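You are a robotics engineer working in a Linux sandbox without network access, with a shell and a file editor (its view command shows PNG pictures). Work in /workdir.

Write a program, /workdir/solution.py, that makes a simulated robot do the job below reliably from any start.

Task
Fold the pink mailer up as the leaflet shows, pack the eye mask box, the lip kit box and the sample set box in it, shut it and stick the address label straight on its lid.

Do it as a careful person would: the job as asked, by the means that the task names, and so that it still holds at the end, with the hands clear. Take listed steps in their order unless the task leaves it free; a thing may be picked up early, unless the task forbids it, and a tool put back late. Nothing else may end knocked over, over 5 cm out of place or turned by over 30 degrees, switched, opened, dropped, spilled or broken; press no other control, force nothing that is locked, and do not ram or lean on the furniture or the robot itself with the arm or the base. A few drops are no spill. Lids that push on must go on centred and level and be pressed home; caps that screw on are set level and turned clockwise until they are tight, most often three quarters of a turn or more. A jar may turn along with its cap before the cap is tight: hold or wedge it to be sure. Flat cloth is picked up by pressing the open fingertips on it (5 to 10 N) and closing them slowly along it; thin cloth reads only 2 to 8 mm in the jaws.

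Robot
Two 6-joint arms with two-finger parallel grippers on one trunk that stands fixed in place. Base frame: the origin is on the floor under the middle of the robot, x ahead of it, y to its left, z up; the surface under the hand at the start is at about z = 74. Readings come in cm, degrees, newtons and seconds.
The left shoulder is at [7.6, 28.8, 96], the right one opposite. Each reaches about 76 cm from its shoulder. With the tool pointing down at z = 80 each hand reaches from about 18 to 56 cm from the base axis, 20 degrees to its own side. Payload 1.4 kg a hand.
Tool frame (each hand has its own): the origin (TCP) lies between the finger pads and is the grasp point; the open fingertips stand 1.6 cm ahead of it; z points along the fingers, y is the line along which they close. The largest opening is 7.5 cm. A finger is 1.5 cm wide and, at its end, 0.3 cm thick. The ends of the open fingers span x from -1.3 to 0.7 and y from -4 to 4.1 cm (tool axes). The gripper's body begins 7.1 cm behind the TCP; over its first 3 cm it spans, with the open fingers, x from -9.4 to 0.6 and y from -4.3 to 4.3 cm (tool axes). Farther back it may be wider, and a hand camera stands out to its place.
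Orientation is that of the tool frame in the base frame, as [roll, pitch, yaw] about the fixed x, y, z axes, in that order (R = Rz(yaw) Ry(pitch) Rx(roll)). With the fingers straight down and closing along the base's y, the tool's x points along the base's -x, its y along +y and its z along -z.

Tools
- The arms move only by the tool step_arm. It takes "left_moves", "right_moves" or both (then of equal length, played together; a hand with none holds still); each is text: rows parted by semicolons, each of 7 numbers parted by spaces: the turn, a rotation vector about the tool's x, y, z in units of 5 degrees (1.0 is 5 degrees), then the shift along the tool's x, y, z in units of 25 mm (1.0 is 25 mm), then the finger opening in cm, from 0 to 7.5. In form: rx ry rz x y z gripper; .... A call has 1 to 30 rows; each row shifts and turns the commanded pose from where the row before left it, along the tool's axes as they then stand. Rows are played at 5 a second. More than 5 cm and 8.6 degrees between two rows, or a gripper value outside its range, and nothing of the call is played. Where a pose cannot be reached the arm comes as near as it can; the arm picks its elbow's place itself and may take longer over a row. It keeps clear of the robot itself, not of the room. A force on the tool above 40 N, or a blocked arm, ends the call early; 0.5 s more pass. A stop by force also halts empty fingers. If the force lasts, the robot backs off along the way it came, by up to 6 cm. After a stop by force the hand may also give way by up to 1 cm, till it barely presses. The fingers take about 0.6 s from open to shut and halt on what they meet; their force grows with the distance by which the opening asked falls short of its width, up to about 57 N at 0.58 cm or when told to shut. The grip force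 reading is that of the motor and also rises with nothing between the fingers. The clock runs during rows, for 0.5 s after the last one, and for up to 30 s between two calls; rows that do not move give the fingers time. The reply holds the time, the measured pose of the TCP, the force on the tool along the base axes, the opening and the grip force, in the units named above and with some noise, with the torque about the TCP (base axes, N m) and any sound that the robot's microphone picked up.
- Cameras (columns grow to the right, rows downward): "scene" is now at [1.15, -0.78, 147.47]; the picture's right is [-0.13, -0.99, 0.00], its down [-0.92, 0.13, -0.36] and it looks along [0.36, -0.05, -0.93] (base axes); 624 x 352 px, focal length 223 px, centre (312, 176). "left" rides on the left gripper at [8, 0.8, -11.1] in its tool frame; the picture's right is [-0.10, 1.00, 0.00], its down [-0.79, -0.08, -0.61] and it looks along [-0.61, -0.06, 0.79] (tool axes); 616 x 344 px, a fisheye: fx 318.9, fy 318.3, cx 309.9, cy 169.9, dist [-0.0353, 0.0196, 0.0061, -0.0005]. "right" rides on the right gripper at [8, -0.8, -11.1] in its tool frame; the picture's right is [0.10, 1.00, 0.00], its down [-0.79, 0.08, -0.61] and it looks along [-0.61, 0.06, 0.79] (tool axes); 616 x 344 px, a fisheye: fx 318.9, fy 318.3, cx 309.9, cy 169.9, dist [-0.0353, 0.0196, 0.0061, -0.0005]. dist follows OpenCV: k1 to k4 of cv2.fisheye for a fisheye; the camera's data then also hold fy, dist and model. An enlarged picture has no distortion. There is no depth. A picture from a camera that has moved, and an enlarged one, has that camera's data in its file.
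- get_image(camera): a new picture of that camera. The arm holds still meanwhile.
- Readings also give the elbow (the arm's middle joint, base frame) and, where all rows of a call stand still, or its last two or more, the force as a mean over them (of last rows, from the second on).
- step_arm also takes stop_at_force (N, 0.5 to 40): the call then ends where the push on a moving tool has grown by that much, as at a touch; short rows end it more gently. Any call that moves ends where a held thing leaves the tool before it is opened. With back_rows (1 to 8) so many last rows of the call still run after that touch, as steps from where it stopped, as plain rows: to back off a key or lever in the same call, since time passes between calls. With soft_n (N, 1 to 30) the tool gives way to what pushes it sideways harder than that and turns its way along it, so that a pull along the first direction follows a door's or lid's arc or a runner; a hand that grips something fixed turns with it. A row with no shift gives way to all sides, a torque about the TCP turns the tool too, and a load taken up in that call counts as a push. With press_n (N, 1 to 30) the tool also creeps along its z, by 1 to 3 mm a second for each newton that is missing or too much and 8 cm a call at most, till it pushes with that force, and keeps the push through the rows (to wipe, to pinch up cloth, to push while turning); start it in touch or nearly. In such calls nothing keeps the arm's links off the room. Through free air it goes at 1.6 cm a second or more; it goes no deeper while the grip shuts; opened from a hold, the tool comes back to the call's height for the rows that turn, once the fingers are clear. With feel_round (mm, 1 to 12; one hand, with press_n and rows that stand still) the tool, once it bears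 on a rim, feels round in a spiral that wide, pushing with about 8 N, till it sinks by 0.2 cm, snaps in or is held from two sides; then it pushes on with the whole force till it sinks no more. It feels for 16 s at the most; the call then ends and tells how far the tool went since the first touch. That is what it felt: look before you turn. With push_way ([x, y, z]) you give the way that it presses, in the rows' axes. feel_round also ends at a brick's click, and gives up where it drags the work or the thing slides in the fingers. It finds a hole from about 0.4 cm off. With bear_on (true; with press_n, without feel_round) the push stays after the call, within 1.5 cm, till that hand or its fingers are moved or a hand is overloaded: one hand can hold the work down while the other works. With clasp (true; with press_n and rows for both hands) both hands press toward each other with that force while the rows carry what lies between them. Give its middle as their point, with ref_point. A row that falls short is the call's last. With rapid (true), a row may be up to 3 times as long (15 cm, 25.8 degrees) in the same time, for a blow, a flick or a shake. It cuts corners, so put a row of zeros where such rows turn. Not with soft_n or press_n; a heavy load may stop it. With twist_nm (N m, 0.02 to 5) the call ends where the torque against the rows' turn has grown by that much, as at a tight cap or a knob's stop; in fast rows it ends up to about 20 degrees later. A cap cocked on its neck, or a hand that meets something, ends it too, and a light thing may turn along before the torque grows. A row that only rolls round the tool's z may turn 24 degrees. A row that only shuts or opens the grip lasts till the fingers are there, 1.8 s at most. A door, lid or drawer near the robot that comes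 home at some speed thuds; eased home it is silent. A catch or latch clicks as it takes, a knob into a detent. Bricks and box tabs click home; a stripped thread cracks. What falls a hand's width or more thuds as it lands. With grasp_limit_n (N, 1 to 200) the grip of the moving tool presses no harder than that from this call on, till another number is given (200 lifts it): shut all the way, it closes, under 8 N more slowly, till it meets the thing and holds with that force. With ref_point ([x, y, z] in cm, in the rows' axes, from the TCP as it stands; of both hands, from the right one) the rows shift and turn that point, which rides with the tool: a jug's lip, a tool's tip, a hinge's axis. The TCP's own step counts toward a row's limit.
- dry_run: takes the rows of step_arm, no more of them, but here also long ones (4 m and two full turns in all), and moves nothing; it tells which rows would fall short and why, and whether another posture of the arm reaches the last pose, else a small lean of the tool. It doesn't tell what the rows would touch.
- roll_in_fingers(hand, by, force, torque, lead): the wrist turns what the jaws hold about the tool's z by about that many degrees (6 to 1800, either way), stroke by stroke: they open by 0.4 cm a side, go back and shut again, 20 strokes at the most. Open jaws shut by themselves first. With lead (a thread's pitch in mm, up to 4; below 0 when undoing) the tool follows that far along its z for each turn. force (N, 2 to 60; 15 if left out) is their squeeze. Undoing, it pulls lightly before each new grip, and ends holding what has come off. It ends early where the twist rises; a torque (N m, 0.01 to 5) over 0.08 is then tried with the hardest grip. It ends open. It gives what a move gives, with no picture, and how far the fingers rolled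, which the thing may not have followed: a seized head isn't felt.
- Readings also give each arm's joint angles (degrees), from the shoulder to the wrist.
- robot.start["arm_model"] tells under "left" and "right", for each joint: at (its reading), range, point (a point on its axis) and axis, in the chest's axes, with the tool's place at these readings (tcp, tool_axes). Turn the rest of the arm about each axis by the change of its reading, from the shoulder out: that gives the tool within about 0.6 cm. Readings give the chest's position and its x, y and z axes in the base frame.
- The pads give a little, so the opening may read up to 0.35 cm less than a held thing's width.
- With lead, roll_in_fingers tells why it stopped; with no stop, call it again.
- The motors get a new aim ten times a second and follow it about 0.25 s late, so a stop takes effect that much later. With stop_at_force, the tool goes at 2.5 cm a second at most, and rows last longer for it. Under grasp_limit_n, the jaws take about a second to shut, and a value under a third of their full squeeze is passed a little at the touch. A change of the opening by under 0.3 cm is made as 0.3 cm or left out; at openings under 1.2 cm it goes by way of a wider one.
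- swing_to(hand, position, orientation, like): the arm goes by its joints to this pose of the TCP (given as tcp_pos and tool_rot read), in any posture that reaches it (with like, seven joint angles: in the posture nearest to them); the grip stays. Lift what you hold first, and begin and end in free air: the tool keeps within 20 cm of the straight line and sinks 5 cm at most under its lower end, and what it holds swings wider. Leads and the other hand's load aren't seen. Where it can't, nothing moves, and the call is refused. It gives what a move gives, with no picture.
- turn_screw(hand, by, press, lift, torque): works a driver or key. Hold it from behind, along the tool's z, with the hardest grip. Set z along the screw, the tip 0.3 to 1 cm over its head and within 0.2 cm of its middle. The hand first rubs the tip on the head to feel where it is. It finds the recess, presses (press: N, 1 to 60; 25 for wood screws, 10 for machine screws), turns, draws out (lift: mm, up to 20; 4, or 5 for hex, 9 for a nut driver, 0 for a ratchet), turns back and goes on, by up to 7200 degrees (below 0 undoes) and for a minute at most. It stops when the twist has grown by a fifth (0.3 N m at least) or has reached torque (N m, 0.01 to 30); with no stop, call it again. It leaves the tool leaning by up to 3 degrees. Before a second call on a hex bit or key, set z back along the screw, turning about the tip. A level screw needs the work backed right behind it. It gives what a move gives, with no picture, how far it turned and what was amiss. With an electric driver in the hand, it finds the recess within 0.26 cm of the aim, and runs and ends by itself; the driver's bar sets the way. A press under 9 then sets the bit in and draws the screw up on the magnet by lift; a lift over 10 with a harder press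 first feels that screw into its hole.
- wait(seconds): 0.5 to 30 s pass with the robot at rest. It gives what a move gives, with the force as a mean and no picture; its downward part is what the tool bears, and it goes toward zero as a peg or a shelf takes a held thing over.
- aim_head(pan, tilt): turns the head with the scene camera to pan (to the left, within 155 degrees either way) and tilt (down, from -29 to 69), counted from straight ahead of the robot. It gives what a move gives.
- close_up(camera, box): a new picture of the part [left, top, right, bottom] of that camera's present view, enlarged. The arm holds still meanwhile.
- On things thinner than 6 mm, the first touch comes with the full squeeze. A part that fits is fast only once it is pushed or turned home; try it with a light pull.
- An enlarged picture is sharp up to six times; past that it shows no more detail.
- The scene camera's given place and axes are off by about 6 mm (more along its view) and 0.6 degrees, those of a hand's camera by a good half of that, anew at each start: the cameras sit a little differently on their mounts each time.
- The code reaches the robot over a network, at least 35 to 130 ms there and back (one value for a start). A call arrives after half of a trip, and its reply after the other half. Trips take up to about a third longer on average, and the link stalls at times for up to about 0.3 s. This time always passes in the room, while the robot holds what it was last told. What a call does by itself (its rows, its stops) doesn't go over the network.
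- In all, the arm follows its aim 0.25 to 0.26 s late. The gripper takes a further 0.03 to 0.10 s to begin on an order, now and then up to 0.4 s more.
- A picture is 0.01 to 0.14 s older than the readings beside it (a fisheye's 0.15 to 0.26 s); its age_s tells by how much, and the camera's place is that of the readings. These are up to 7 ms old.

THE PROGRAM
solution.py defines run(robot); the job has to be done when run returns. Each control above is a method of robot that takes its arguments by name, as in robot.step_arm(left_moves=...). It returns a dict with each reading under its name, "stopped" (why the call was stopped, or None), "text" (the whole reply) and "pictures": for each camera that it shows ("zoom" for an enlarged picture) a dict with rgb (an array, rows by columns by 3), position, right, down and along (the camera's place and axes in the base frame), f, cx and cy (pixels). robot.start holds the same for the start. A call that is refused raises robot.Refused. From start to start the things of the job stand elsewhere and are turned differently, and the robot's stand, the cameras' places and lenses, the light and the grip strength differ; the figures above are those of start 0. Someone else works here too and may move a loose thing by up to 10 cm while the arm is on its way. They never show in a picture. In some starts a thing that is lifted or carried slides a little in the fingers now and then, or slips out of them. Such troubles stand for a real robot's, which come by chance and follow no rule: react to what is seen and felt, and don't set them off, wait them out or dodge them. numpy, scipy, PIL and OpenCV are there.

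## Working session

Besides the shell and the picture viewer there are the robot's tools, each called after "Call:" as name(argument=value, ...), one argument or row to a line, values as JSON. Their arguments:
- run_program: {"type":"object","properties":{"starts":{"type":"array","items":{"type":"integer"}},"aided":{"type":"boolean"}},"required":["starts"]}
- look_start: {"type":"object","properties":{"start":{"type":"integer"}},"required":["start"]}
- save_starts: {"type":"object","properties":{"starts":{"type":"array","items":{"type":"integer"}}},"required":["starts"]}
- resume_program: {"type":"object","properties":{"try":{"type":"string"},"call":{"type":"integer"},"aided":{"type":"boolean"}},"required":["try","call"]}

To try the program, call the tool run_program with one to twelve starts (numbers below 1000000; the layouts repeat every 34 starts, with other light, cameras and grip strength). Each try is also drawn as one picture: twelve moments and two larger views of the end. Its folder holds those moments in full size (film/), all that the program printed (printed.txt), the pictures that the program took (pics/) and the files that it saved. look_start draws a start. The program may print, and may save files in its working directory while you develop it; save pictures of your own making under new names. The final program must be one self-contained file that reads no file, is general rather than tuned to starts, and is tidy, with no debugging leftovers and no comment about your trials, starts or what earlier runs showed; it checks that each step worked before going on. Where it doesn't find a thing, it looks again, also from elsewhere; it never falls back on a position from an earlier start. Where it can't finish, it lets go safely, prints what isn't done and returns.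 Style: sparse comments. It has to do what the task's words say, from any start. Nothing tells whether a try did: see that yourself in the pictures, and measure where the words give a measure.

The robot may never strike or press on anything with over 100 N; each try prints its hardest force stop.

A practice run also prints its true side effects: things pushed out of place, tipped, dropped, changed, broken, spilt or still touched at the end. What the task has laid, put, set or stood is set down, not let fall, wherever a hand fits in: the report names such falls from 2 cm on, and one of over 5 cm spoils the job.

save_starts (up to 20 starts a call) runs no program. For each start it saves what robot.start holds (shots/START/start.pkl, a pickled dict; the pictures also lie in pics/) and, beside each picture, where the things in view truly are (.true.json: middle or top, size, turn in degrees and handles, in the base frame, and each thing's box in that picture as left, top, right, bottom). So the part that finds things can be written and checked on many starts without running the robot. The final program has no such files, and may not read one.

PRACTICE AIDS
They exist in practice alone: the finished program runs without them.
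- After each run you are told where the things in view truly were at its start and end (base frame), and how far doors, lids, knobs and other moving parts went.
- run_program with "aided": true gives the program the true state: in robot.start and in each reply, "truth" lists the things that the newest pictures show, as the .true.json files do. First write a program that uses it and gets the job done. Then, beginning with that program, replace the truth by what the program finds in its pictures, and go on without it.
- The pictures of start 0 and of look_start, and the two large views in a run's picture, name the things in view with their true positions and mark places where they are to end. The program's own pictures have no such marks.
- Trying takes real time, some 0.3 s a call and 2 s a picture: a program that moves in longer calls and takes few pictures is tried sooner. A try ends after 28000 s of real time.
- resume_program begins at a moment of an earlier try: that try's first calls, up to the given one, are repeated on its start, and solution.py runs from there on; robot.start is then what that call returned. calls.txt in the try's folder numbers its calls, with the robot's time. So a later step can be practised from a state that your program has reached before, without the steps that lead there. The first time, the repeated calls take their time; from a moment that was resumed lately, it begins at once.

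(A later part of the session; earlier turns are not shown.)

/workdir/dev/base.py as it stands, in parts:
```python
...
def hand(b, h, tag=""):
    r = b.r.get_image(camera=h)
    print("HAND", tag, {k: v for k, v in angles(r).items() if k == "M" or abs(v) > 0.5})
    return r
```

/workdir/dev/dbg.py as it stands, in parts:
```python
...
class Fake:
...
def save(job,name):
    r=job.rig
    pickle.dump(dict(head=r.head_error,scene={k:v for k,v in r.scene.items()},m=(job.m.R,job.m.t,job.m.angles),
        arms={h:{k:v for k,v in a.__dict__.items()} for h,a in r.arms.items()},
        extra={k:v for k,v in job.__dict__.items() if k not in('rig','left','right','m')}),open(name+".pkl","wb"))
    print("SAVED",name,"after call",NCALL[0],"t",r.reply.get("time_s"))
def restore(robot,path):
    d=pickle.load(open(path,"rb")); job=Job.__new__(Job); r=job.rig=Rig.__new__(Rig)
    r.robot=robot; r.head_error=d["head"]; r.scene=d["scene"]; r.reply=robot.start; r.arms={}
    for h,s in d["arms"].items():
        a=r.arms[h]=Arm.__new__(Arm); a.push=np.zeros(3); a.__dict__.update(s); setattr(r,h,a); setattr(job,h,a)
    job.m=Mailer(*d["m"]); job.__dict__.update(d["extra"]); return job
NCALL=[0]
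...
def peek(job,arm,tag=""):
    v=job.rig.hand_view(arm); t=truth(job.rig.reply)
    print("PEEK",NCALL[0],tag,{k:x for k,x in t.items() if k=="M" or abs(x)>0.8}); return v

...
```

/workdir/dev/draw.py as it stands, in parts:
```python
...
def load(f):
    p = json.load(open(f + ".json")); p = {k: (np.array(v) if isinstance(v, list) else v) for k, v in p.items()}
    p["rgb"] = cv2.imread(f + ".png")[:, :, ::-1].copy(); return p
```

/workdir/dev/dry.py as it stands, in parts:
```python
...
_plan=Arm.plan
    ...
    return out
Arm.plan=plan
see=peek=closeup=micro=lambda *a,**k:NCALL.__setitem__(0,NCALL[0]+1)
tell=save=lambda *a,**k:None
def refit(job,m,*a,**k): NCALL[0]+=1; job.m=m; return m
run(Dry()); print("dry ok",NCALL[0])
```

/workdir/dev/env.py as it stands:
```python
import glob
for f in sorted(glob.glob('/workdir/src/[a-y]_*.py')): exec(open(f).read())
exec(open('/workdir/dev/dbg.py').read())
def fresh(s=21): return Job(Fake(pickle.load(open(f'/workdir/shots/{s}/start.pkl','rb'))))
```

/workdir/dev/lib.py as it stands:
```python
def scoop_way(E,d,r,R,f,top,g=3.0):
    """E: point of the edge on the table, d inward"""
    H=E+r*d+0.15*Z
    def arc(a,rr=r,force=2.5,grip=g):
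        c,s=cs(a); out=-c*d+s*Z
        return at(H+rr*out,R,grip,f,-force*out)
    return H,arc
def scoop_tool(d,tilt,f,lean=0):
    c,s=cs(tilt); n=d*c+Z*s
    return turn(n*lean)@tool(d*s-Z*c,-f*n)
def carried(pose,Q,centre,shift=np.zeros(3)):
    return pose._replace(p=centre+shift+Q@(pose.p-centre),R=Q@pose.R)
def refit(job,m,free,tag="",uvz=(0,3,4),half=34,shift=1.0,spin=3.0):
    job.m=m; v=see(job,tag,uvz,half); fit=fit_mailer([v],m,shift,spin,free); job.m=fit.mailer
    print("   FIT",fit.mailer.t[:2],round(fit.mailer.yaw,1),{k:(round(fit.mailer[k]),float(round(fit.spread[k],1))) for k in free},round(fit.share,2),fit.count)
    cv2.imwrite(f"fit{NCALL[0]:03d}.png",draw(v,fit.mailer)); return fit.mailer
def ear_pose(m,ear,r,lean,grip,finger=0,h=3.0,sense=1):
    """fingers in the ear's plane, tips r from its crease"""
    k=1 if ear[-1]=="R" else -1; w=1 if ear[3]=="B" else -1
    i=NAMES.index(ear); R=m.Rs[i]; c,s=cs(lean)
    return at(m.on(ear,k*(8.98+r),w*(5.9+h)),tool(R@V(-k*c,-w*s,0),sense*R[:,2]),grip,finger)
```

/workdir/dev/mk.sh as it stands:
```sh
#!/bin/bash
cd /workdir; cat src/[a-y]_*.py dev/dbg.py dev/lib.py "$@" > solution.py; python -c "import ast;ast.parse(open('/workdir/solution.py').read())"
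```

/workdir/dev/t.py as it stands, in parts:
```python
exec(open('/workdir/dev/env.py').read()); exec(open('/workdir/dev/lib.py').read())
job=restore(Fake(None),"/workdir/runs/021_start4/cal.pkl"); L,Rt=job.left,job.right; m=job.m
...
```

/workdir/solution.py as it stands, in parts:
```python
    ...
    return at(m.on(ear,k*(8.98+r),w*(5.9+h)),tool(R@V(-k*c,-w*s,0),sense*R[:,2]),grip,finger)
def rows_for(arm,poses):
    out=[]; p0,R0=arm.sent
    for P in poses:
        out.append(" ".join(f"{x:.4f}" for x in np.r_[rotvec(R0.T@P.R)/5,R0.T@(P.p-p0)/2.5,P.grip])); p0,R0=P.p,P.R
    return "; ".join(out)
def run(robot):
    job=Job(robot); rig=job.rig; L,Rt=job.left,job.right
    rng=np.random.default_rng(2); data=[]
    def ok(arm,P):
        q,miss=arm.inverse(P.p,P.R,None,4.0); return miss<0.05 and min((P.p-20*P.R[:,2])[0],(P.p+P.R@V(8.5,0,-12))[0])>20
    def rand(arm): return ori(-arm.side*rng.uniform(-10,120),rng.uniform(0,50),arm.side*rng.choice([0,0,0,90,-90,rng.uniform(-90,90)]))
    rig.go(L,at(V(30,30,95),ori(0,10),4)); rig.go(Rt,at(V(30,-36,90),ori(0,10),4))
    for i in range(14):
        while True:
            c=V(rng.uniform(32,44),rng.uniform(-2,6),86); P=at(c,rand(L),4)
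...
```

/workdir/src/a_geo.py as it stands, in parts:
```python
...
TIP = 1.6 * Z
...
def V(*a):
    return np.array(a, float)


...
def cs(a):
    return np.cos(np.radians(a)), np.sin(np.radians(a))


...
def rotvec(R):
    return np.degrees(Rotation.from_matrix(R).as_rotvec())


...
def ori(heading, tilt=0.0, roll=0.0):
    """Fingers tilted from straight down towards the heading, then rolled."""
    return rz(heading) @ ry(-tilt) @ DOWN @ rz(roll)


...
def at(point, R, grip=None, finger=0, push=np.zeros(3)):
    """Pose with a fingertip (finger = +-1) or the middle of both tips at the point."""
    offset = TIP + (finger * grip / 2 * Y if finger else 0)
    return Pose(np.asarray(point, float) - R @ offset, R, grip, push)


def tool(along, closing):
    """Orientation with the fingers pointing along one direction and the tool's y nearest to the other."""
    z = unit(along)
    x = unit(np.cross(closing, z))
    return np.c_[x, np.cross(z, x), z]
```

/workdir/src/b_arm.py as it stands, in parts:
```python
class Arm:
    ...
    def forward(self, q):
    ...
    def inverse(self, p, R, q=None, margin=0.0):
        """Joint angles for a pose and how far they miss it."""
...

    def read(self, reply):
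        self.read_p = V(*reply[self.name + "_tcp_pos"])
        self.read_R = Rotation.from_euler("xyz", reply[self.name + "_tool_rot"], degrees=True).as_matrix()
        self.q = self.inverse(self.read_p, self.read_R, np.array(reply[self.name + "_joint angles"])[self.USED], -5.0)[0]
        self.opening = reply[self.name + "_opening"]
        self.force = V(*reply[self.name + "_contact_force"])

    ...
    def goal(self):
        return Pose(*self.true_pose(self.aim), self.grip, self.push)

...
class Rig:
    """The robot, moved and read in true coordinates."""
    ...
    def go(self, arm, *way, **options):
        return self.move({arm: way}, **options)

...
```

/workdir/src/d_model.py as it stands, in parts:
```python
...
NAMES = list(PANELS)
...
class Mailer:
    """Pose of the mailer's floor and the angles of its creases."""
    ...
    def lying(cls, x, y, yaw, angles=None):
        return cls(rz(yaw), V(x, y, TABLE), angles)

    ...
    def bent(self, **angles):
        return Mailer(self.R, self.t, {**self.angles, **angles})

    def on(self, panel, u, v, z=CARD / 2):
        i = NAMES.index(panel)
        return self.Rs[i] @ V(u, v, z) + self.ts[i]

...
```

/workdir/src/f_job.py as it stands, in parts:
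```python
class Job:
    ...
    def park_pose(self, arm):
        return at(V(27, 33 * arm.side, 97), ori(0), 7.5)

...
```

View /workdir/m1.png

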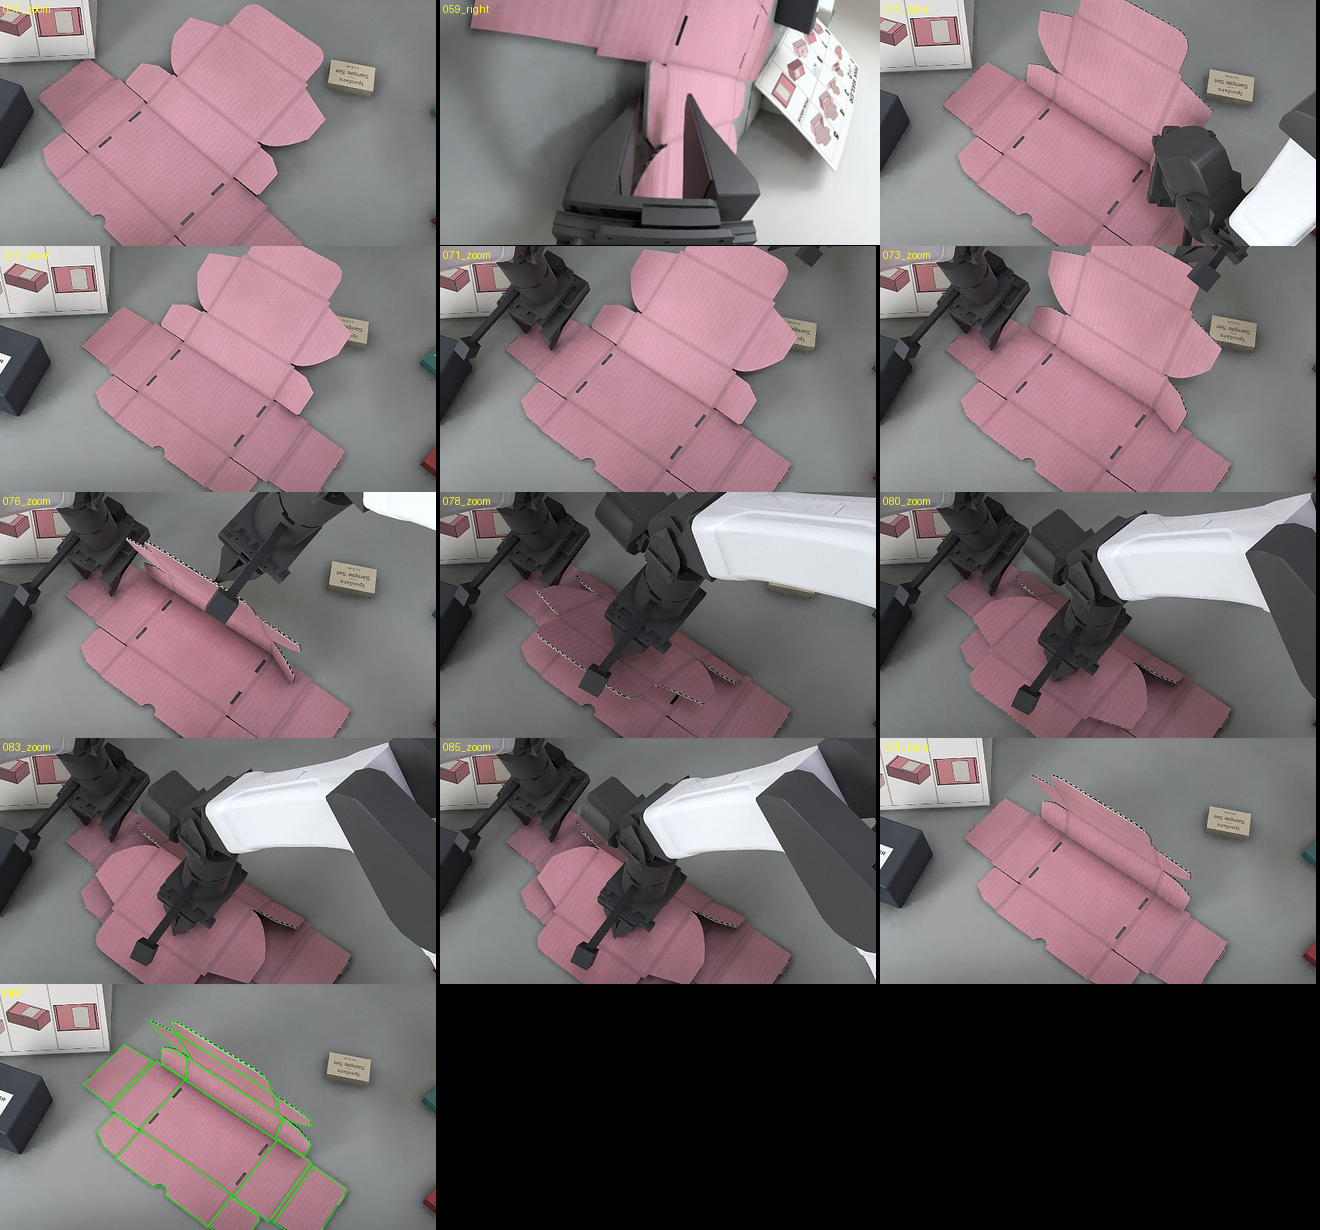

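```bash
cd /workdir; python - <<'E'
s=open('src/b_arm.py').read()
s=s.replace('''    def read(self, reply):
''','''    def links(self, q):
        """Spheres (centres, radii) along the forearm, the wrist and the hand."""
        p, R, points, _ = self.forward(q)
        capsules = ((points[2], points[3], 6.0), (points[3], points[4], 4.7),
                    (p + R @ V(-3.8, 0, -18.4), p + R @ V(-4.9, 0, -11.7), 4.3),
                    (p + R @ V(-3.8, 0, -8.4), p + R @ TIP, 1.5), (p + R @ V(0, 0, -14), p + R @ V(8.5, 0, -12), 2.0))
        return np.vstack([np.linspace(a, b, 8) for a, b, _ in capsules]), np.repeat([c[2] for c in capsules], 8)

    def gap(self, q, other, other_q):
        (a, r), (b, s) = self.links(q), other.links(other_q)
        return (np.linalg.norm(a[:, None] - b, axis=2) - r[:, None] - s).min()

    def read(self, reply):
''')
open('src/b_arm.py','w').write(s)
s=open('dev/dry.py').read()
s=s.replace("Arm.plan=plan\n","""Arm.plan=plan
_move=Rig.move
def move(self,ways,speed=3.0,spin=6.5,**o):
    pl={a:[s[0] for s in _plan(a,ways[a],speed,spin)] if a in ways else [a.aim] for a in (self.left,self.right)}
    l,r=pl[self.left],pl[self.right]
    g=min(self.left.gap(l[min(i,len(l)-1)],self.right,r[min(i,len(r)-1)]) for i in range(max(len(l),len(r))))
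    if g<2: print("  GAP call",NCALL[0]+1,round(g,1))
    return _move(self,ways,speed,spin,**o)
Rig.move=move
""")
open('dev/dry.py','w').write(s)
E
cat >> dev/lib.py <<'E'
def wall_pose(m,th,grip,u=-4.5,r=3.8,lean=30,off=0,finger=0):
    """fingers along the front wall, tips r from its crease; u<0: left hand"""
    mm=m.bent(front=th); R=mm.Rs[NAMES.index("front")]; c,s=cs(lean); k=-np.sign(u)
    return at(mm.on("front",u,-5.9-r,0.15+off),tool(R@V(k*s,c,0),k*R[:,2]),grip,finger)
E
cat > dev/e.py <<'E'
def run(robot):
    job=restore(robot,"/workdir/runs/021_start4/cal.pkl"); NCALL[0]=18; rig=job.rig; m=job.m
    L,Rt=job.left,job.right; U,W=m.R[:,0],m.R[:,1]
    RH=ori(-15,8); P=m(-4,-7.5,0.3); gh=7
    d=-U; f=-1; R=scoop_tool(d,8,f); E=m(14.42,-8.6); g=4; H=E+5.44*d+0.15*Z
    def arc(a): c,s=cs(a); return at(H+5.44*(-c*d+s*Z),R,g,f,np.interp(a,(15,45,60),(6,3,0))*d)
    rig.move({L:[at(P+8*Z,RH,gh),at(P+1*Z,RH,gh)],Rt:[at(E-1.5*d+8*Z,R,g,f),at(E-1.5*d+1.5*Z,R,g,f)]})
    rig.go(L,at(P,RH,gh),at(P,RH,gh,push=-16*Z),speed=0.7)
    rig.go(Rt,at(E-1.0*d+0.1*Z,R,g,f),at(E-1.0*d+0.1*Z,R,g,f,-1.5*Z),at(E+0.1*Z,R,g,f,-1*Z),at(E+0.1*Z,R,g,f,-1*Z+6*d),speed=0.7)
    tell(job,Rt,0,f); a0=0
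    for a1 in (25,50):
        rig.go(Rt,*[arc(a) for a in range(a0+5,a1+1,5)]); a0=a1; tell(job,Rt,a1,f); peek(job,Rt)
    def ep(a,r,g,th=0,f=0,lean=28): return ear_pose(job.m.bent(earFR=a,front=th),"earFR",r,lean,g,f,h=2.6)
    rig.go(Rt,ep(55,4,4,0,f,10),ep(52,2.2,4,0,f),speed=1); tell(job,Rt,"in",f); peek(job,Rt)
    rig.go(Rt,*[ep(50,2.2,g,0,f) for g in (3,2,1)],*[ep(50,2.2,0)]*3); tell(job,Rt,"shut")
    rig.go(L,at(P+1*Z,RH,gh),at(P+10*Z,RH,gh))
    job.m=Mailer.lying(36,0,-80)
    rig.go(Rt,*[ep(50,2.2,0,th) for th in range(10,71,10)],speed=1.5); tell(job,Rt,"up")
    m=refit(job,job.m.bent(front=68,earFR=50),dict(front=5,earFR=5)); save(job,"eared")
    th=m["front"]; A=wall_pose(m,th,3); 
    rig.go(L,A._replace(p=A.p-6*A.R[:,2]),A,speed=2); rig.go(L,*[wall_pose(m,th,g) for g in (1.5,0,0,0)]); tell(job,L,"H2")
    A=Rt.goal._replace(grip=3); rig.go(Rt,A,A,A._replace(p=A.p-6*A.R[:,2]),job.park_pose(Rt)); see(job); save(job,"h2")
    for th in (110,125,135,145):
        rig.go(L,wall_pose(m,th-5,0),wall_pose(m,th,0)); tell(job,L,th); see(job,uvz=(0,0,3),half=25)
    rig.go(L,*[wall_pose(m,th,g) for th,g in ((110,0),(90,0),(72,0),(72,4),(72,4),(72,4))]); peek(job,L); see(job)
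E
dev/mk.sh dev/e.py; python dev/dry.py
```

```text
  WARN call 19 left joint margin [121.  78.  60.  14.  83.  76.] min x,z [16.7 10.7]
  WARN call 19 right joint margin [145.  85.  39.  16.  76.  97.] min x,z [16.8 10.2]
  WARN call 20 left joint margin [121.  77.  75.  55.  83.  76.] min x,z [16.9  9.7]
  WARN call 21 right joint margin [153.  95.  38.  69.  76.  93.] min x,z [16.8  8.8]
  WARN call 22 right joint margin [152.  96.  39.  65.  76.  92.] min x,z [16.9  9.4]
  WARN call 24 right joint margin [150. 100.  41.  61.  76.  90.] min x,z [16.9 11.6]
  WARN call 26 right joint margin [152.  96.   4.  41.  53.  79.] min x,z [11.2  7.2]
  WARN call 28 right joint margin [156.  96.   2.  32.  56.  81.] min x,z [11.1  5.6]
  WARN call 29 left joint margin [121.  77.  75.  38.  83.  76.] min x,z [16.9  9.9]
  WARN call 30 right joint margin [158.  55.   8.  19.  47.  85.] min x,z [12.4  1.7]
  WARN call 32 left joint margin [115.  86.  26.  42.  77.  81.] min x,z [11.6  8.3]
  WARN call 33 left joint margin [116. 102.  30.  71.  82.  93.] min x,z [14.   8.3]
  WARN call 36 left joint margin [121.  86.  33.  62.  54.  85.] min x,z [16.8  8.6]
  WARN call 44 left joint margin [119.  57.  32.  22.  36.  70.] min x,z [15.8  4.5]
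dry ok 46
```

```bash
cd /workdir; python - <<'E'
s=open('dev/e.py').read()
s=s.replace("lean=28)","lean=14)").replace("Mailer.lying(36,0,-80)","Mailer.lying(38,0,-85)")
s=s.replace('''    RH=ori(-15,8)''','''    body(job)
    RH=ori(-15,8)''')
s='''def rows_for(arm,poses):
    out=[]; p0,R0=arm.sent
    for P in poses:
        out.append(" ".join(f"{x:.4f}" for x in np.r_[rotvec(R0.T@P.R)/5,R0.T@(P.p-p0)/2.5,P.grip])); p0,R0=P.p,P.R
    return "; ".join(out)
def body(job):
    rng=np.random.default_rng(2); data=[]; Rt=job.right
    while len(data)<200:
        R=ori(rng.uniform(-40,130),rng.uniform(0,55),rng.choice([0,0,0,90,-90,rng.uniform(-90,90)])); y=rng.uniform(-40,5); z=rng.uniform(75,84)
        way=[at(V(x,y,z),R,4) for x in np.linspace(41,12,30)]
        if Rt.inverse(way[0].p,R,None,3.0)[1]>0.05: continue
        data.append(([tuple(p) for p in way],job.rig.robot.dry_run(right_moves=rows_for(Rt,way))["text"])); NCALL[0]+=1
    pickle.dump(data,open("body.pkl","wb"))
'''+s
open('dev/e.py','w').write(s)
s=open('dev/dry.py').read()
s=s.replace("tell=save=","tell=save=body=")
open('dev/dry.py','w').write(s)
E
dev/mk.sh dev/e.py; python dev/dry.py
```

```text
  WARN call 19 left joint margin [121.  78.  60.  14.  83.  76.] min x,z [16.7 10.7]
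  WARN call 19 right joint margin [145.  85.  39.  16.  76.  97.] min x,z [16.8 10.2]
  WARN call 20 left joint margin [121.  77.  75.  55.  83.  76.] min x,z [16.9  9.7]
  WARN call 21 right joint margin [153.  95.  38.  69.  76.  93.] min x,z [16.8  8.8]
  WARN call 22 right joint margin [152.  96.  39.  65.  76.  92.] min x,z [16.9  9.4]
  WARN call 24 right joint margin [150. 100.  41.  61.  76.  90.] min x,z [16.9 11.6]
  WARN call 26 right joint margin [152.  98.  18.  66.  52.  90.] min x,z [13.8  7.9]
  WARN call 28 right joint margin [153.  99.  17.  67.  48.  92.] min x,z [13.7  6.2]
  WARN call 29 left joint margin [121.  77.  75.  38.  83.  76.] min x,z [16.9  9.9]
  WARN call 30 right joint margin [155.  40.  21.   2.  40.  93.] min x,z [14.9 -1.7]
  WARN call 32 left joint margin [119.  87.  27.  42.  79.  81.] min x,z [14.8  8.3]
  WARN call 33 left joint margin [123. 102.  31.  71.  88.  83.] min x,z [17.   8.3]Traceback (most recent call last):
  File "/workdir/dev/dry.py", line 33, in <module>
    run(Dry()); print("dry ok",NCALL[0])
    ~~~^^^^^^^
  File "<string>", line 855, in run
  File "<string>", line 265, in go
  File "/workdir/dev/dry.py", line 24, in move
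    pl={a:[s[0] for s in _plan(a,ways[a],speed,spin)] if a in ways else [a.aim] for a in (self.left,self.right)}
                         ~~~~~^^^^^^^^^^^^^^^^^^^^^^
  File "<string>", line 209, in plan
Failed: the right hand cannot reach [ 39. -15.  80.]
```

Call:
resume_program(
  try="021_start4",
  call=18,
  aided=true,
)

```text
start 4: the program crashed; ended at 74 s after 215 calls; force stops 0; side effects: parcel right back ear is still touched; picture: runs/032_start4/film.png
truly, at the start (base frame, cm): pink mailer middle [36.6, -5.0, 74.1], turned -91.0 degrees; eye mask box middle [46.0, -43.1, 74.8], turned -52.0 degrees; pink mailer inside top [37.0, -5.0, 74.3], turned -91.0 degrees; lip kit box middle [29.1, -38.5, 74.8], turned -45.0 degrees; sample set box middle [51.3, -26.4, 74.8], turned 76.0 degrees; address label middle [39.3, 32.5, 81.5], turned -111.0 degrees; pink mailer right inner wall middle [36.3, -24.4, 74.1], turned to 0.0 degrees (shut 90.0, open 0.0); label feeder middle [42.6, 31.2, 77.7], turned -111.0 degrees; pink mailer right wall top middle [36.4, -21.0, 74.1], turned to 0.0 degrees (shut 90.0, open 0.0); pink mailer right front ear middle [27.5, -16.5, 74.1], turned to -0.0 degrees (shut 90.0, open 0.0); pink mailer right outer wall middle [36.4, -17.5, 74.1], turned to -0.0 degrees (shut 90.0, open 0.0); pink mailer right back ear middle [45.4, -16.8, 74.1], turned to 0.0 degrees (shut 90.0, open 0.0); pink mailer front wall middle [27.6, -4.9, 74.1], turned to 0.0 degrees (shut 90.0, open 0.0); pink mailer left inner wall middle [37.0, 14.4, 74.1], turned to 0.0 degrees (shut 90.0, open 0.0); mailer leaflet middle [63.4, 36.2, 87.3], turned -90.0 degrees; pink mailer left wall top middle [36.9, 11.0, 74.1],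 turned to 0.0 degrees (shut 90.0, open 0.0)
truly, at the end (base frame, cm): pink mailer middle [38.5, -4.5, 74.2], turned -92.0 degrees; eye mask box middle [46.0, -43.1, 74.8], turned -52.0 degrees; pink mailer inside top [38.9, -4.5, 74.3], turned -92.0 degrees; lip kit box middle [29.1, -38.5, 74.8], turned -45.0 degrees; sample set box middle [51.3, -26.4, 74.8], turned 76.0 degrees; address label middle [39.3, 32.5, 81.5], turned -111.0 degrees; pink mailer left front ear middle [29.9, 7.4, 74.2], turned to 0.0 degrees (shut 90.0, open 0.0); pink mailer right outer wall middle [38.1, -16.9, 74.2], turned to 0.0 degrees (shut 90.0, open 0.0); pink mailer left outer wall middle [38.8, 8.0, 74.2], turned to 0.0 degrees (shut 90.0, open 0.0); pink mailer left wall top middle [38.9, 11.5, 74.2], turned to -0.0 degrees (shut 90.0, open 0.0); pink mailer left inner wall middle [39.0, 15.0, 74.2], turned to -0.0 degrees (shut 90.0, open 0.0); pink mailer right front ear middle [29.2, -15.8, 74.6], turned to 10.1 degrees (shut 90.0, open 0.0); pink mailer front wall middle [29.4, -4.2, 74.2], turned to -0.0 degrees (shut 90.0, open 0.0); pink mailer right wall top middle [38.0, -20.4, 74.2], turned to -0.0 degrees (shut 90.0, open 0.0); pink mailer right back ear middle [47.0, -16.3, 74.1], turned to -0.0 degrees (shut 90.0, open 0.0); pink mailer back wall middle [47.5, -4.7, 74.2], turned to 0.0 degrees (shut 90.0, open 0.0)
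truly, parts that move: pink mailer right inner wall turns from 90 (shut) to 0 (open) degrees: 0 at the start, 0 to 0 on the way, -0 at the end; pink mailer right wall top turns from 90 (shut) to 0 (open) degrees: 0 at the start, 0 to 0 on the way, -0 at the end; pink mailer right front ear turns from 90 (shut) to 0 (open) degrees: -0 at the start, -0 to 22 on the way, 10.1 at the end; pink mailer right outer wall turns from 90 (shut) to 0 (open) degrees: -0 at the start, -0 to -0 on the way, 0 at the end; pink mailer right back ear turns from 90 (shut) to 0 (open) degrees: 0 at the start, 0 to 0 on the way, -0 at the end; pink mailer front wall turns from 90 (shut) to 0 (open) degrees: 0 at the start, 0 to 0 on the way, -0 at the end; pink mailer left inner wall turns from 90 (shut) to 0 (open) degrees: 0 at the start, 0 to 0 on the way, -0 at the end; pink mailer left wall top turns from 90 (shut) to 0 (open) degrees: 0 at the start, 0 to 0 on the way, -0 at the end
] F [ 6.34 -1.77  2.59] dq [ 0.2   0.01 -0.23  0.19 -0.56  0.15] open 4.09
25 [222] right tip [13.85 -8.68  2.31] goal [13.92 -8.62  2.44] F [ 3.9   0.08 -0.9 ] dq [-0.1   0.27  0.13 -0.37 -0.57 -0.24] open 4.06
PEEK 223  {'M': ([36.6, -5.0, 74.2], -91.0, 0), 'earFR': 22.0}
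50 [224] right tip [11.93 -8.16  4.25] goal [12.49 -8.62  4.31] F [ 1.09  0.32 -0.9 ] dq [ 0.09  0.08 -0.04 -1.49 -0.81  0.33] open 4.03
PEEK 225  {'M': ([36.6, -5.0, 74.2], -91.0, 0), 'earFR': 10.1}
   NOTE 226 right hand out of reach, approached as far as the arm can: row 6 (row 6: the arm would meet the robot's body; short by 0.8 cm and 2.0 degrees)
in [226] right tip [11.22 -8.55  3.12] goal [11.21 -8.55  3.13] F [ 0.  -0.1  0.8] dq [0. 0. 0. 0. 0. 0.] open 4.03
PEEK 227  {'M': ([36.6, -5.0, 74.2], -91.0, 0), 'earFR': 10.1}
   NOTE 228 right hand out of reach, approached as far as the arm can: row 1 (row 1: the arm would meet the robot's body; short by 1.9 cm and 6.0 degrees)
shut [228] right tip [ 9.59 -8.68  4.14] goal [ 9.59 -8.68  4.14] F [-0.49 -0.41  0.2 ] dq [0. 0. 0. 0. 0. 0.] open 3.04
up [230] right tip [ 9.79 -3.38  4.74] goal [10.37 -4.89  2.6 ] F [  1.27 -11.86  18.7 ] dq [-0.09 -3.82  0.28 -0.56 -1.93  0.79] open 0.0
SEE 231  {'M': ([38.4, -4.5, 74.2], -92.0, 0), 'earFR': 10.1}
   FIT [37.82  1.83] -93.8 {'front': (68, 5.0), 'earFR': (50, 5.0)} 0.09 24
SAVED eared after call 231 t None
H2 [233] left tip [-5.93 -8.21  1.6 ] goal [-4.5  -7.32  3.67] F [-0.16 -0.61  1.4 ] dq [-0.07  3.32  1.59 -1.66  1.35 -0.86] open 0.0
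Traceback (most recent call last):
  File "solution.py", line 855, in run
    A=Rt.goal._replace(grip=3); rig.go(Rt,A,A,A._replace(p=A.p-6*A.R[:,2]),job.park_pose(Rt)); see(job); save(job,"h2")
                                ~~~~~~^^^^^^^^^^^^^^^^^^^^^^^^^^^^^^^^^^^^^^^^^^^^^^^^^^^^^^^
  File "solution.py", line 265, in go
    return self.move({arm: way}, **options)
           ~~~~~~~~~^^^^^^^^^^^^^^^^^^^^^^^
  File "solution.py", line 252, in move
    plans = {arm: arm.plan(way, speed, spin) for arm, way in ways.items()}
                  ~~~~~~~~^^^^^^^^^^^^^^^^^^
  File "solution.py", line 209, in plan
    raise Failed(f"the {self.name} hand cannot reach {np.round(pose.p)}")
<run_path>.Failed: the right hand cannot reach [ 39. -15.  80.]
```

```bash
cd /workdir; cat > dev/body.py <<'E'
exec(open('/workdir/dev/env.py').read())
import re
data=pickle.load(open('runs/032_start4/body.pkl','rb'))
job=restore(Fake(None),"/workdir/runs/021_start4/cal.pkl"); Rt=job.right
import matplotlib
E
cat > dev/body.py <<'E'
exec(open('/workdir/dev/env.py').read())
import re,collections
data=pickle.load(open('runs/032_start4/body.pkl','rb'))
job=restore(Fake(None),"/workdir/runs/021_start4/cal.pkl"); Rt=job.right
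print(collections.Counter(re.sub(r'[\d.]+','#',x[1])[:90] for x in data).most_common(6))
rows=[]
for way,text in data:
    k=re.search(r"row (\d+): the arm would meet the robot's body",text)
    if not k or k[1]=="1": continue
    i=int(k[1])-1; p=(way[i][0]+way[i-1][0])/2; q=Rt.inverse(p,way[i][1])[0]
    c,r=Rt.links(q); 
    # box x<x0, z in [z0,z1]
    rows.append((c,r,p))
from scipy.optimize import least_squares
def d(x,c,r):
    o=np.c_[np.maximum(0,c[:,0]-x[0]),np.maximum(0,np.abs(c[:,1])-x[3]),np.maximum(0,np.maximum(x[1]-c[:,2],c[:,2]-x[2]))]
    return np.linalg.norm(o,axis=1)-r
s=least_squares(lambda x:[d(x,c,r).min() for c,r,p in rows],[13,86,90,40],loss="soft_l1",f_scale=0.5); print(s.x,len(rows),np.percentile(s.fun,[2,10,50,90,98]))
for (c,r,p),e in list(zip(rows,s.fun))[:150:5]:
    j=d(s.x,c,r).argmin(); print(p.round(),j//8,c[j].round(1),round(e,1))
E
python dev/body.py
```

```text
[('right hand would fall short: row #, #, #, #, #, #, #, #, #, #, # (row #: the arm would mee', 30), ('right hand would fall short: row #, #, #, #, #, #, #, #, #, # (row #: the arm would meet t', 22), ('right hand would fall short: row #, #, #, #, #, #, #, #, # (row #: the arm would meet the ', 22), ('right hand would fall short: row #, #, #, #, #, #, #, #, #, #, #, #, #, #, #, #, #, #, #, ', 20), ('right hand would fall short: row #, #, #, #, #, #, #, #, #, #, #, #, # (row #: the arm wou', 18), ('right hand would fall short: row #, #, #, #, #, #, #, #, #, #, #, # (row #: the arm would ', 17)]
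[   20.33 -4106.51    85.6     37.93] 193 [-2.   -2.   -0.45  1.24  2.87]
[ 18. -13.  83.] 3 [ 18.7 -13.   84.6] -1.5
[ 18. -14.  84.] 3 [ 19.  -14.6  85.1] -1.5
[ 20. -18.  85.] 3 [ 20.5 -17.2  83.7] -1.3
[ 25. -27.  85.] 3 [ 25.3 -27.1  86.2] 3.5
[ 19. -40.  85.] 3 [ 19.5 -39.9  83.2] 0.4
[23. -8. 84.] 3 [23.  -9.9 86.4] 1.2
[32. -7. 78.] 4 [20.1 -8.9 84.4] -2.0
[ 31. -13.  78.] 4 [ 19.9 -16.4  85.4] -2.0
[ 25. -20.  79.] 2 [ 23.5 -16.1  90.5] 1.5
[ 21. -16.  82.] 3 [ 21.5 -15.1  80.7] -0.3
[ 20. -31.  84.] 3 [ 20.5 -30.9  82.2] -1.3
[19.  0. 80.] 3 [19.5  0.6 79.6] -1.5
[22. -3. 80.] 3 [22.5 -2.7 78.4] 0.7
[ 20. -27.  84.] 3 [ 20.4 -27.3  85.3] -1.4
[ 19. -40.  83.] 3 [ 18.5 -39.7  81.9] 0.3
[23. -2. 83.] 3 [22.7  1.  86.4] 1.0
[ 22. -32.  84.] 3 [ 22.2 -31.   85.3] 0.4
[ 28. -13.  78.] 2 [21.  -5.1 85.7] -3.7
[28.  4. 82.] 2 [18.2  3.7 89.4] -0.5
[ 24. -24.  79.] 4 [ 21.5 -36.4  85.8] -0.8
[ 25. -32.  78.] 2 [ 20.5 -36.8  89. ] -0.9
[ 24. -21.  85.] 3 [ 22.5 -23.1  87. ] 1.1
[ 23. -29.  81.] 3 [ 23.1 -28.2  85.8] 1.3
[ 24. -36.  83.] 3 [ 22.9 -37.8  86.8] 1.4
[ 31. -12.  77.] 4 [ 20.3 -16.   84.1] -2.0
[21.  2. 83.] 3 [20.5  2.8 81.6] -1.3
[31.  0. 78.] 4 [18.6  1.1 86.5] -1.1
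[ 22. -26.  81.] 3 [ 22.5 -26.1  79.1] 0.7
[ 30. -25.  81.] 4 [ 19.1 -18.   84.9] -2.0
[ 25. -33.  79.] 2 [ 21.8 -28.7  90. ] 0.4
```

```bash
cd /workdir; cat > dev/body.py <<'E'
exec(open('/workdir/dev/env.py').read())
import re,collections
data=pickle.load(open('runs/032_start4/body.pkl','rb'))
job=restore(Fake(None),"/workdir/runs/021_start4/cal.pkl"); Rt=job.right
print(data[3][1][:500])
rows=[]
for way,text in data:
    k=re.search(r"short: row ([\d, ]+) \(",text)
    if not k: continue
    first=int(k[1].split(",")[0]); 
    why=re.search(r"row (\d+): ([a-z' ]+)",text)
    if first==1 or "body" not in why[2]: continue
    i=first-1; p=(way[i][0]+way[i-1][0])/2; q,miss=Rt.inverse(p,way[i][1],None,1.0)
    if miss>0.1: continue
    rows.append((*Rt.forward(q)[:3],first,int(why[1]),q))
print(len(rows),np.mean([r[3]==r[4] for r in rows]))
im=np.full((700,1400,3),255,np.uint8)
def px(x,z,o): return (int(o+x*20),int(700-(z-72)*20))
for p,R,pts,_,_,q in rows:
    for P,col in ((p+R@V(8.5,.8,-12),(0,0,255)),(pts[3],(255,0,0)),(pts[4],(255,200,0)),(p+R@V(-4.4,0,-14),(0,160,0)),(p+R@TIP,(0,0,0))):
        cv2.circle(im,px(P[0],P[2],0),3,col,-1); cv2.circle(im,(int(700+P[0]*20),int(100-P[1]*12)),3,col,-1)
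for x in range(0,35,5): cv2.line(im,(x*20,0),(x*20,700),(200,200,200)); cv2.putText(im,str(x),(x*20,690),0,.5,(0,0,0)); cv2.line(im,(700+x*20,0),(700+x*20,700),(200,200,200))
for z in range(75,106,5): cv2.line(im,px(0,z,0),px(35,z,0),(200,200,200)); cv2.putText(im,str(z),px(0,z,0),0,.5,(0,0,0))
cv2.imwrite('m1.png',im)
E
python dev/body.py
```

```text
right hand would fall short: row 20, 21, 22, 23, 24, 25, 26, 27, 28, 29, 30 (row 20: the arm would meet the robot's body; short by 1.1 cm and 0.0 degrees; no clear posture reaches the last pose from here)
192 1.0
```

View /workdir/m1.png

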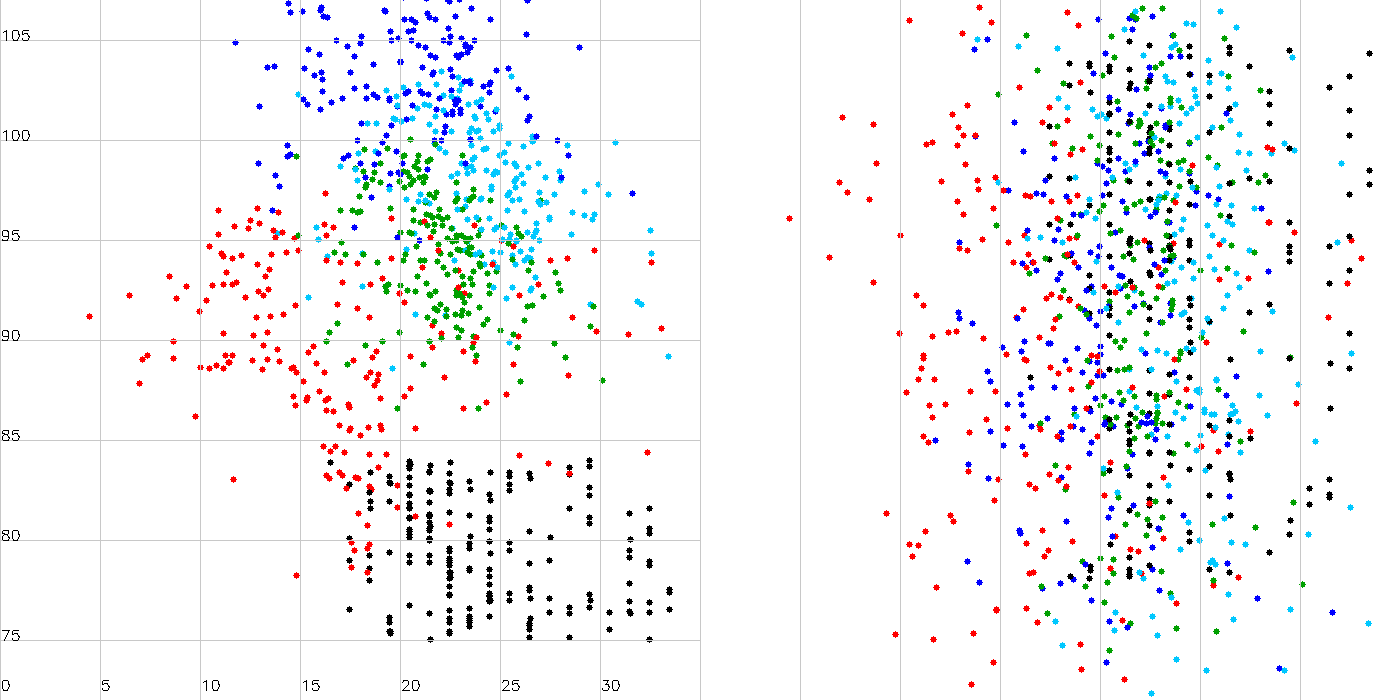

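```bash
cd /workdir; cat >> dev/body.py <<'E'
from scipy.optimize import least_squares
def spheres(p,R,pts,x):
    T=lambda *v:p+R@V(*v)
    caps=[(pts[2],pts[3],x[3]),(pts[3],pts[4],x[4]),(T(-4.4,0,-18.4),T(-4.4,0,x[5]),x[6]),(T(-4.4,-3,-8.6),T(-4.4,3,-8.6),x[7]),(T(-8,0,-8.6),T(-1,0,-8.6),x[8]),(T(-4,2.6,-7),T(0,2,1.6),x[9]),(T(-4,-2.6,-7),T(0,-2,1.6),x[9])]
    return np.vstack([np.linspace(a,b,8) for a,b,_ in caps]),np.repeat([c[2] for c in caps],8)
def d(x,r):
    c,rr=spheres(*r[:3],x)
    o=np.c_[np.maximum(0,c[:,0]-x[0]),np.maximum(0,np.maximum(x[1]-c[:,2],c[:,2]-x[2]))]
    return np.linalg.norm(o,axis=1)-rr
x0=V(14.5,80,89,6,4.7,-11.7,4.3,2,2,1.5)
for z in (70,84):
    x0[1]=z
    s=least_squares(lambda x:np.r_[[d(x,r).min() for r in rows],0.2*(x-x0)],x0,loss="soft_l1",f_scale=0.5); f=s.fun[:len(rows)]
    print(s.x,np.percentile(f,[2,10,50,90,98]),np.bincount([d(s.x,r).argmin()//8 for r in rows]))
print([(r[0].round(),e.round(1)) for r,e in zip(rows,f) if abs(e)>1.5][:14])
E
python dev/body.py | tail -3
```

```text
[ 28.1   70.    91.45   3.52   0.02 -14.69   0.     0.     0.     0.  ] [-0.01 -0.   -0.   -0.   -0.  ] [  0   4  20   5 123  40]
[ 28.05  83.55  91.33   2.65  -0.45 -16.27   0.01   0.     0.     0.  ] [-0.01 -0.   -0.   -0.   -0.  ] [  0   0  10   5 135  42]
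[]
```

```bash
cd /workdir; python - <<'E'
s=open('dev/body.py').read()
s=s.replace("""    o=np.c_[np.maximum(0,c[:,0]-x[0]),np.maximum(0,np.maximum(x[1]-c[:,2],c[:,2]-x[2]))]
    return np.linalg.norm(o,axis=1)-rr""","""    o=np.c_[c[:,0]-x[0],np.maximum(x[1]-c[:,2],c[:,2]-x[2])]
    return np.linalg.norm(np.maximum(o,0),axis=1)+np.minimum(o.max(1),0)-rr""")
open('dev/body.py','w').write(s)
E
python dev/body.py | tail -3
```

```text
[ 21.61  70.    91.04   4.84   2.83 -18.4    4.03  -1.61  -0.24  -2.8 ] [-2.76 -1.79  0.02  1.59  3.82] [ 0  1 39 31 70 42  9]
[ 22.38  79.35  91.4    4.51   2.49 -18.4    3.69  -2.3   -0.92  -3.28] [-2.79 -1.94  0.    1.52  3.49] [ 0  1 38 34 66 43 10]
[(array([25., -3., 81.]), np.float64(-2.5)), (array([ 26., -27.,  85.]), np.float64(1.5)), (array([ 19., -26.,  77.]), np.float64(-1.6)), (array([ 21., -40.,  78.]), np.float64(-2.3)), (array([ 25., -27.,  85.]), np.float64(2.4)), (array([27.,  3., 78.]), np.float64(3.3)), (array([32., -7., 78.]), np.float64(-2.3)), (array([ 30., -32.,  77.]), np.float64(-4.8)), (array([26., -7., 77.]), np.float64(2.0)), (array([28., -7., 78.]), np.float64(3.3)), (array([ 24., -37.,  79.]), np.float64(-1.6)), (array([ 31., -22.,  83.]), np.float64(3.8)), (array([ 29., -11.,  84.]), np.float64(2.9)), (array([32., -0., 80.]), np.float64(1.9))]
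```

```bash
cd /workdir; python - <<'E'
s=open('dev/body.py').read()
s=s[:s.index("from scipy.optimize")]+'''
from scipy.optimize import least_squares
def spheres(p,R,pts,x):
    T=lambda *v:p+R@V(*v)
    caps=[(pts[2],pts[3],6),(pts[3],pts[4],4.7),(T(-3.8,0,-18.4),T(-4.9,0,-11.7),4.3),(T(-4.4,-x[3],-9),T(-4.4,x[3],-9),x[4]),(T(0,0,-14),T(8.5,0,-12),x[5]),(T(-4,2.6,-7),T(0,2,1.6),x[6]),(T(-4,-2.6,-7),T(0,-2,1.6),x[6])]
    return np.vstack([np.linspace(a,b,8) for a,b,_ in caps]),np.repeat([c[2] for c in caps],8)
def d(x,r):
    c,rr=spheres(*r[:3],x)
    o=np.c_[c[:,0]-x[0],np.maximum(x[1]-c[:,2],c[:,2]-x[2]),np.abs(c[:,1])-x[7]]
    return np.linalg.norm(np.maximum(o,0),axis=1)+np.minimum(o.max(1),0)-rr
x0=V(15.5,80,87,1,4,2,1.5,40)
for z in (70,84):
    x0[1]=z
    s=least_squares(lambda x:np.r_[[d(x,r).min() for r in rows],0.2*(x-x0)],x0,loss="soft_l1",f_scale=0.5); f=s.fun[:len(rows)]
    print(s.x,np.percentile(f,[2,10,50,90,98]),np.bincount([d(s.x,r).argmin()//8 for r in rows]))
for r,e in list(zip(rows,f))[:60]:
    if abs(e)>1.5: print(r[0].round(),r[1][:,2].round(1),r[1][:,0].round(1),r[5].round(),e.round(1),d(s.x,r).argmin()//8)
'''
open('dev/body.py','w').write(s)
E
python dev/body.py | tail -n +3
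```

```text
[16.44 70.   87.56  1.14  5.4   1.21  2.5  39.4 ] [-2.29 -1.24  0.03  0.92  1.63] [ 0  0  2 71 53 51 15]
[16.36 78.37 87.49  1.1   5.53  1.29  2.63 39.38] [-2.32 -1.24  0.03  0.92  1.62] [ 0  0  2 71 53 52 14]
[ 17. -10.  82.] [ 0.1 -0.  -1. ] [-1.   0.1 -0.1] [ 52.   6. 138.  34.  93.  60.] -1.8 6
[ 18. -14.  84.] [-0.1  0.6 -0.8] [-1.  -0.2  0. ] [ 22.  -2. 150.  27.  55.  10.] -1.9 5
[ 25. -27.  85.] [ 0.4 -0.  -0.9] [-0.9  0.1 -0.4] [ 11. -25. 156.  25.  96.  14.] 3.3 4
[ 17. -24.  85.] [-0.1  0.8 -0.6] [-1.  -0.1 -0. ] [-23.  13. 146.  54.  46. -44.] -2.6 5
```

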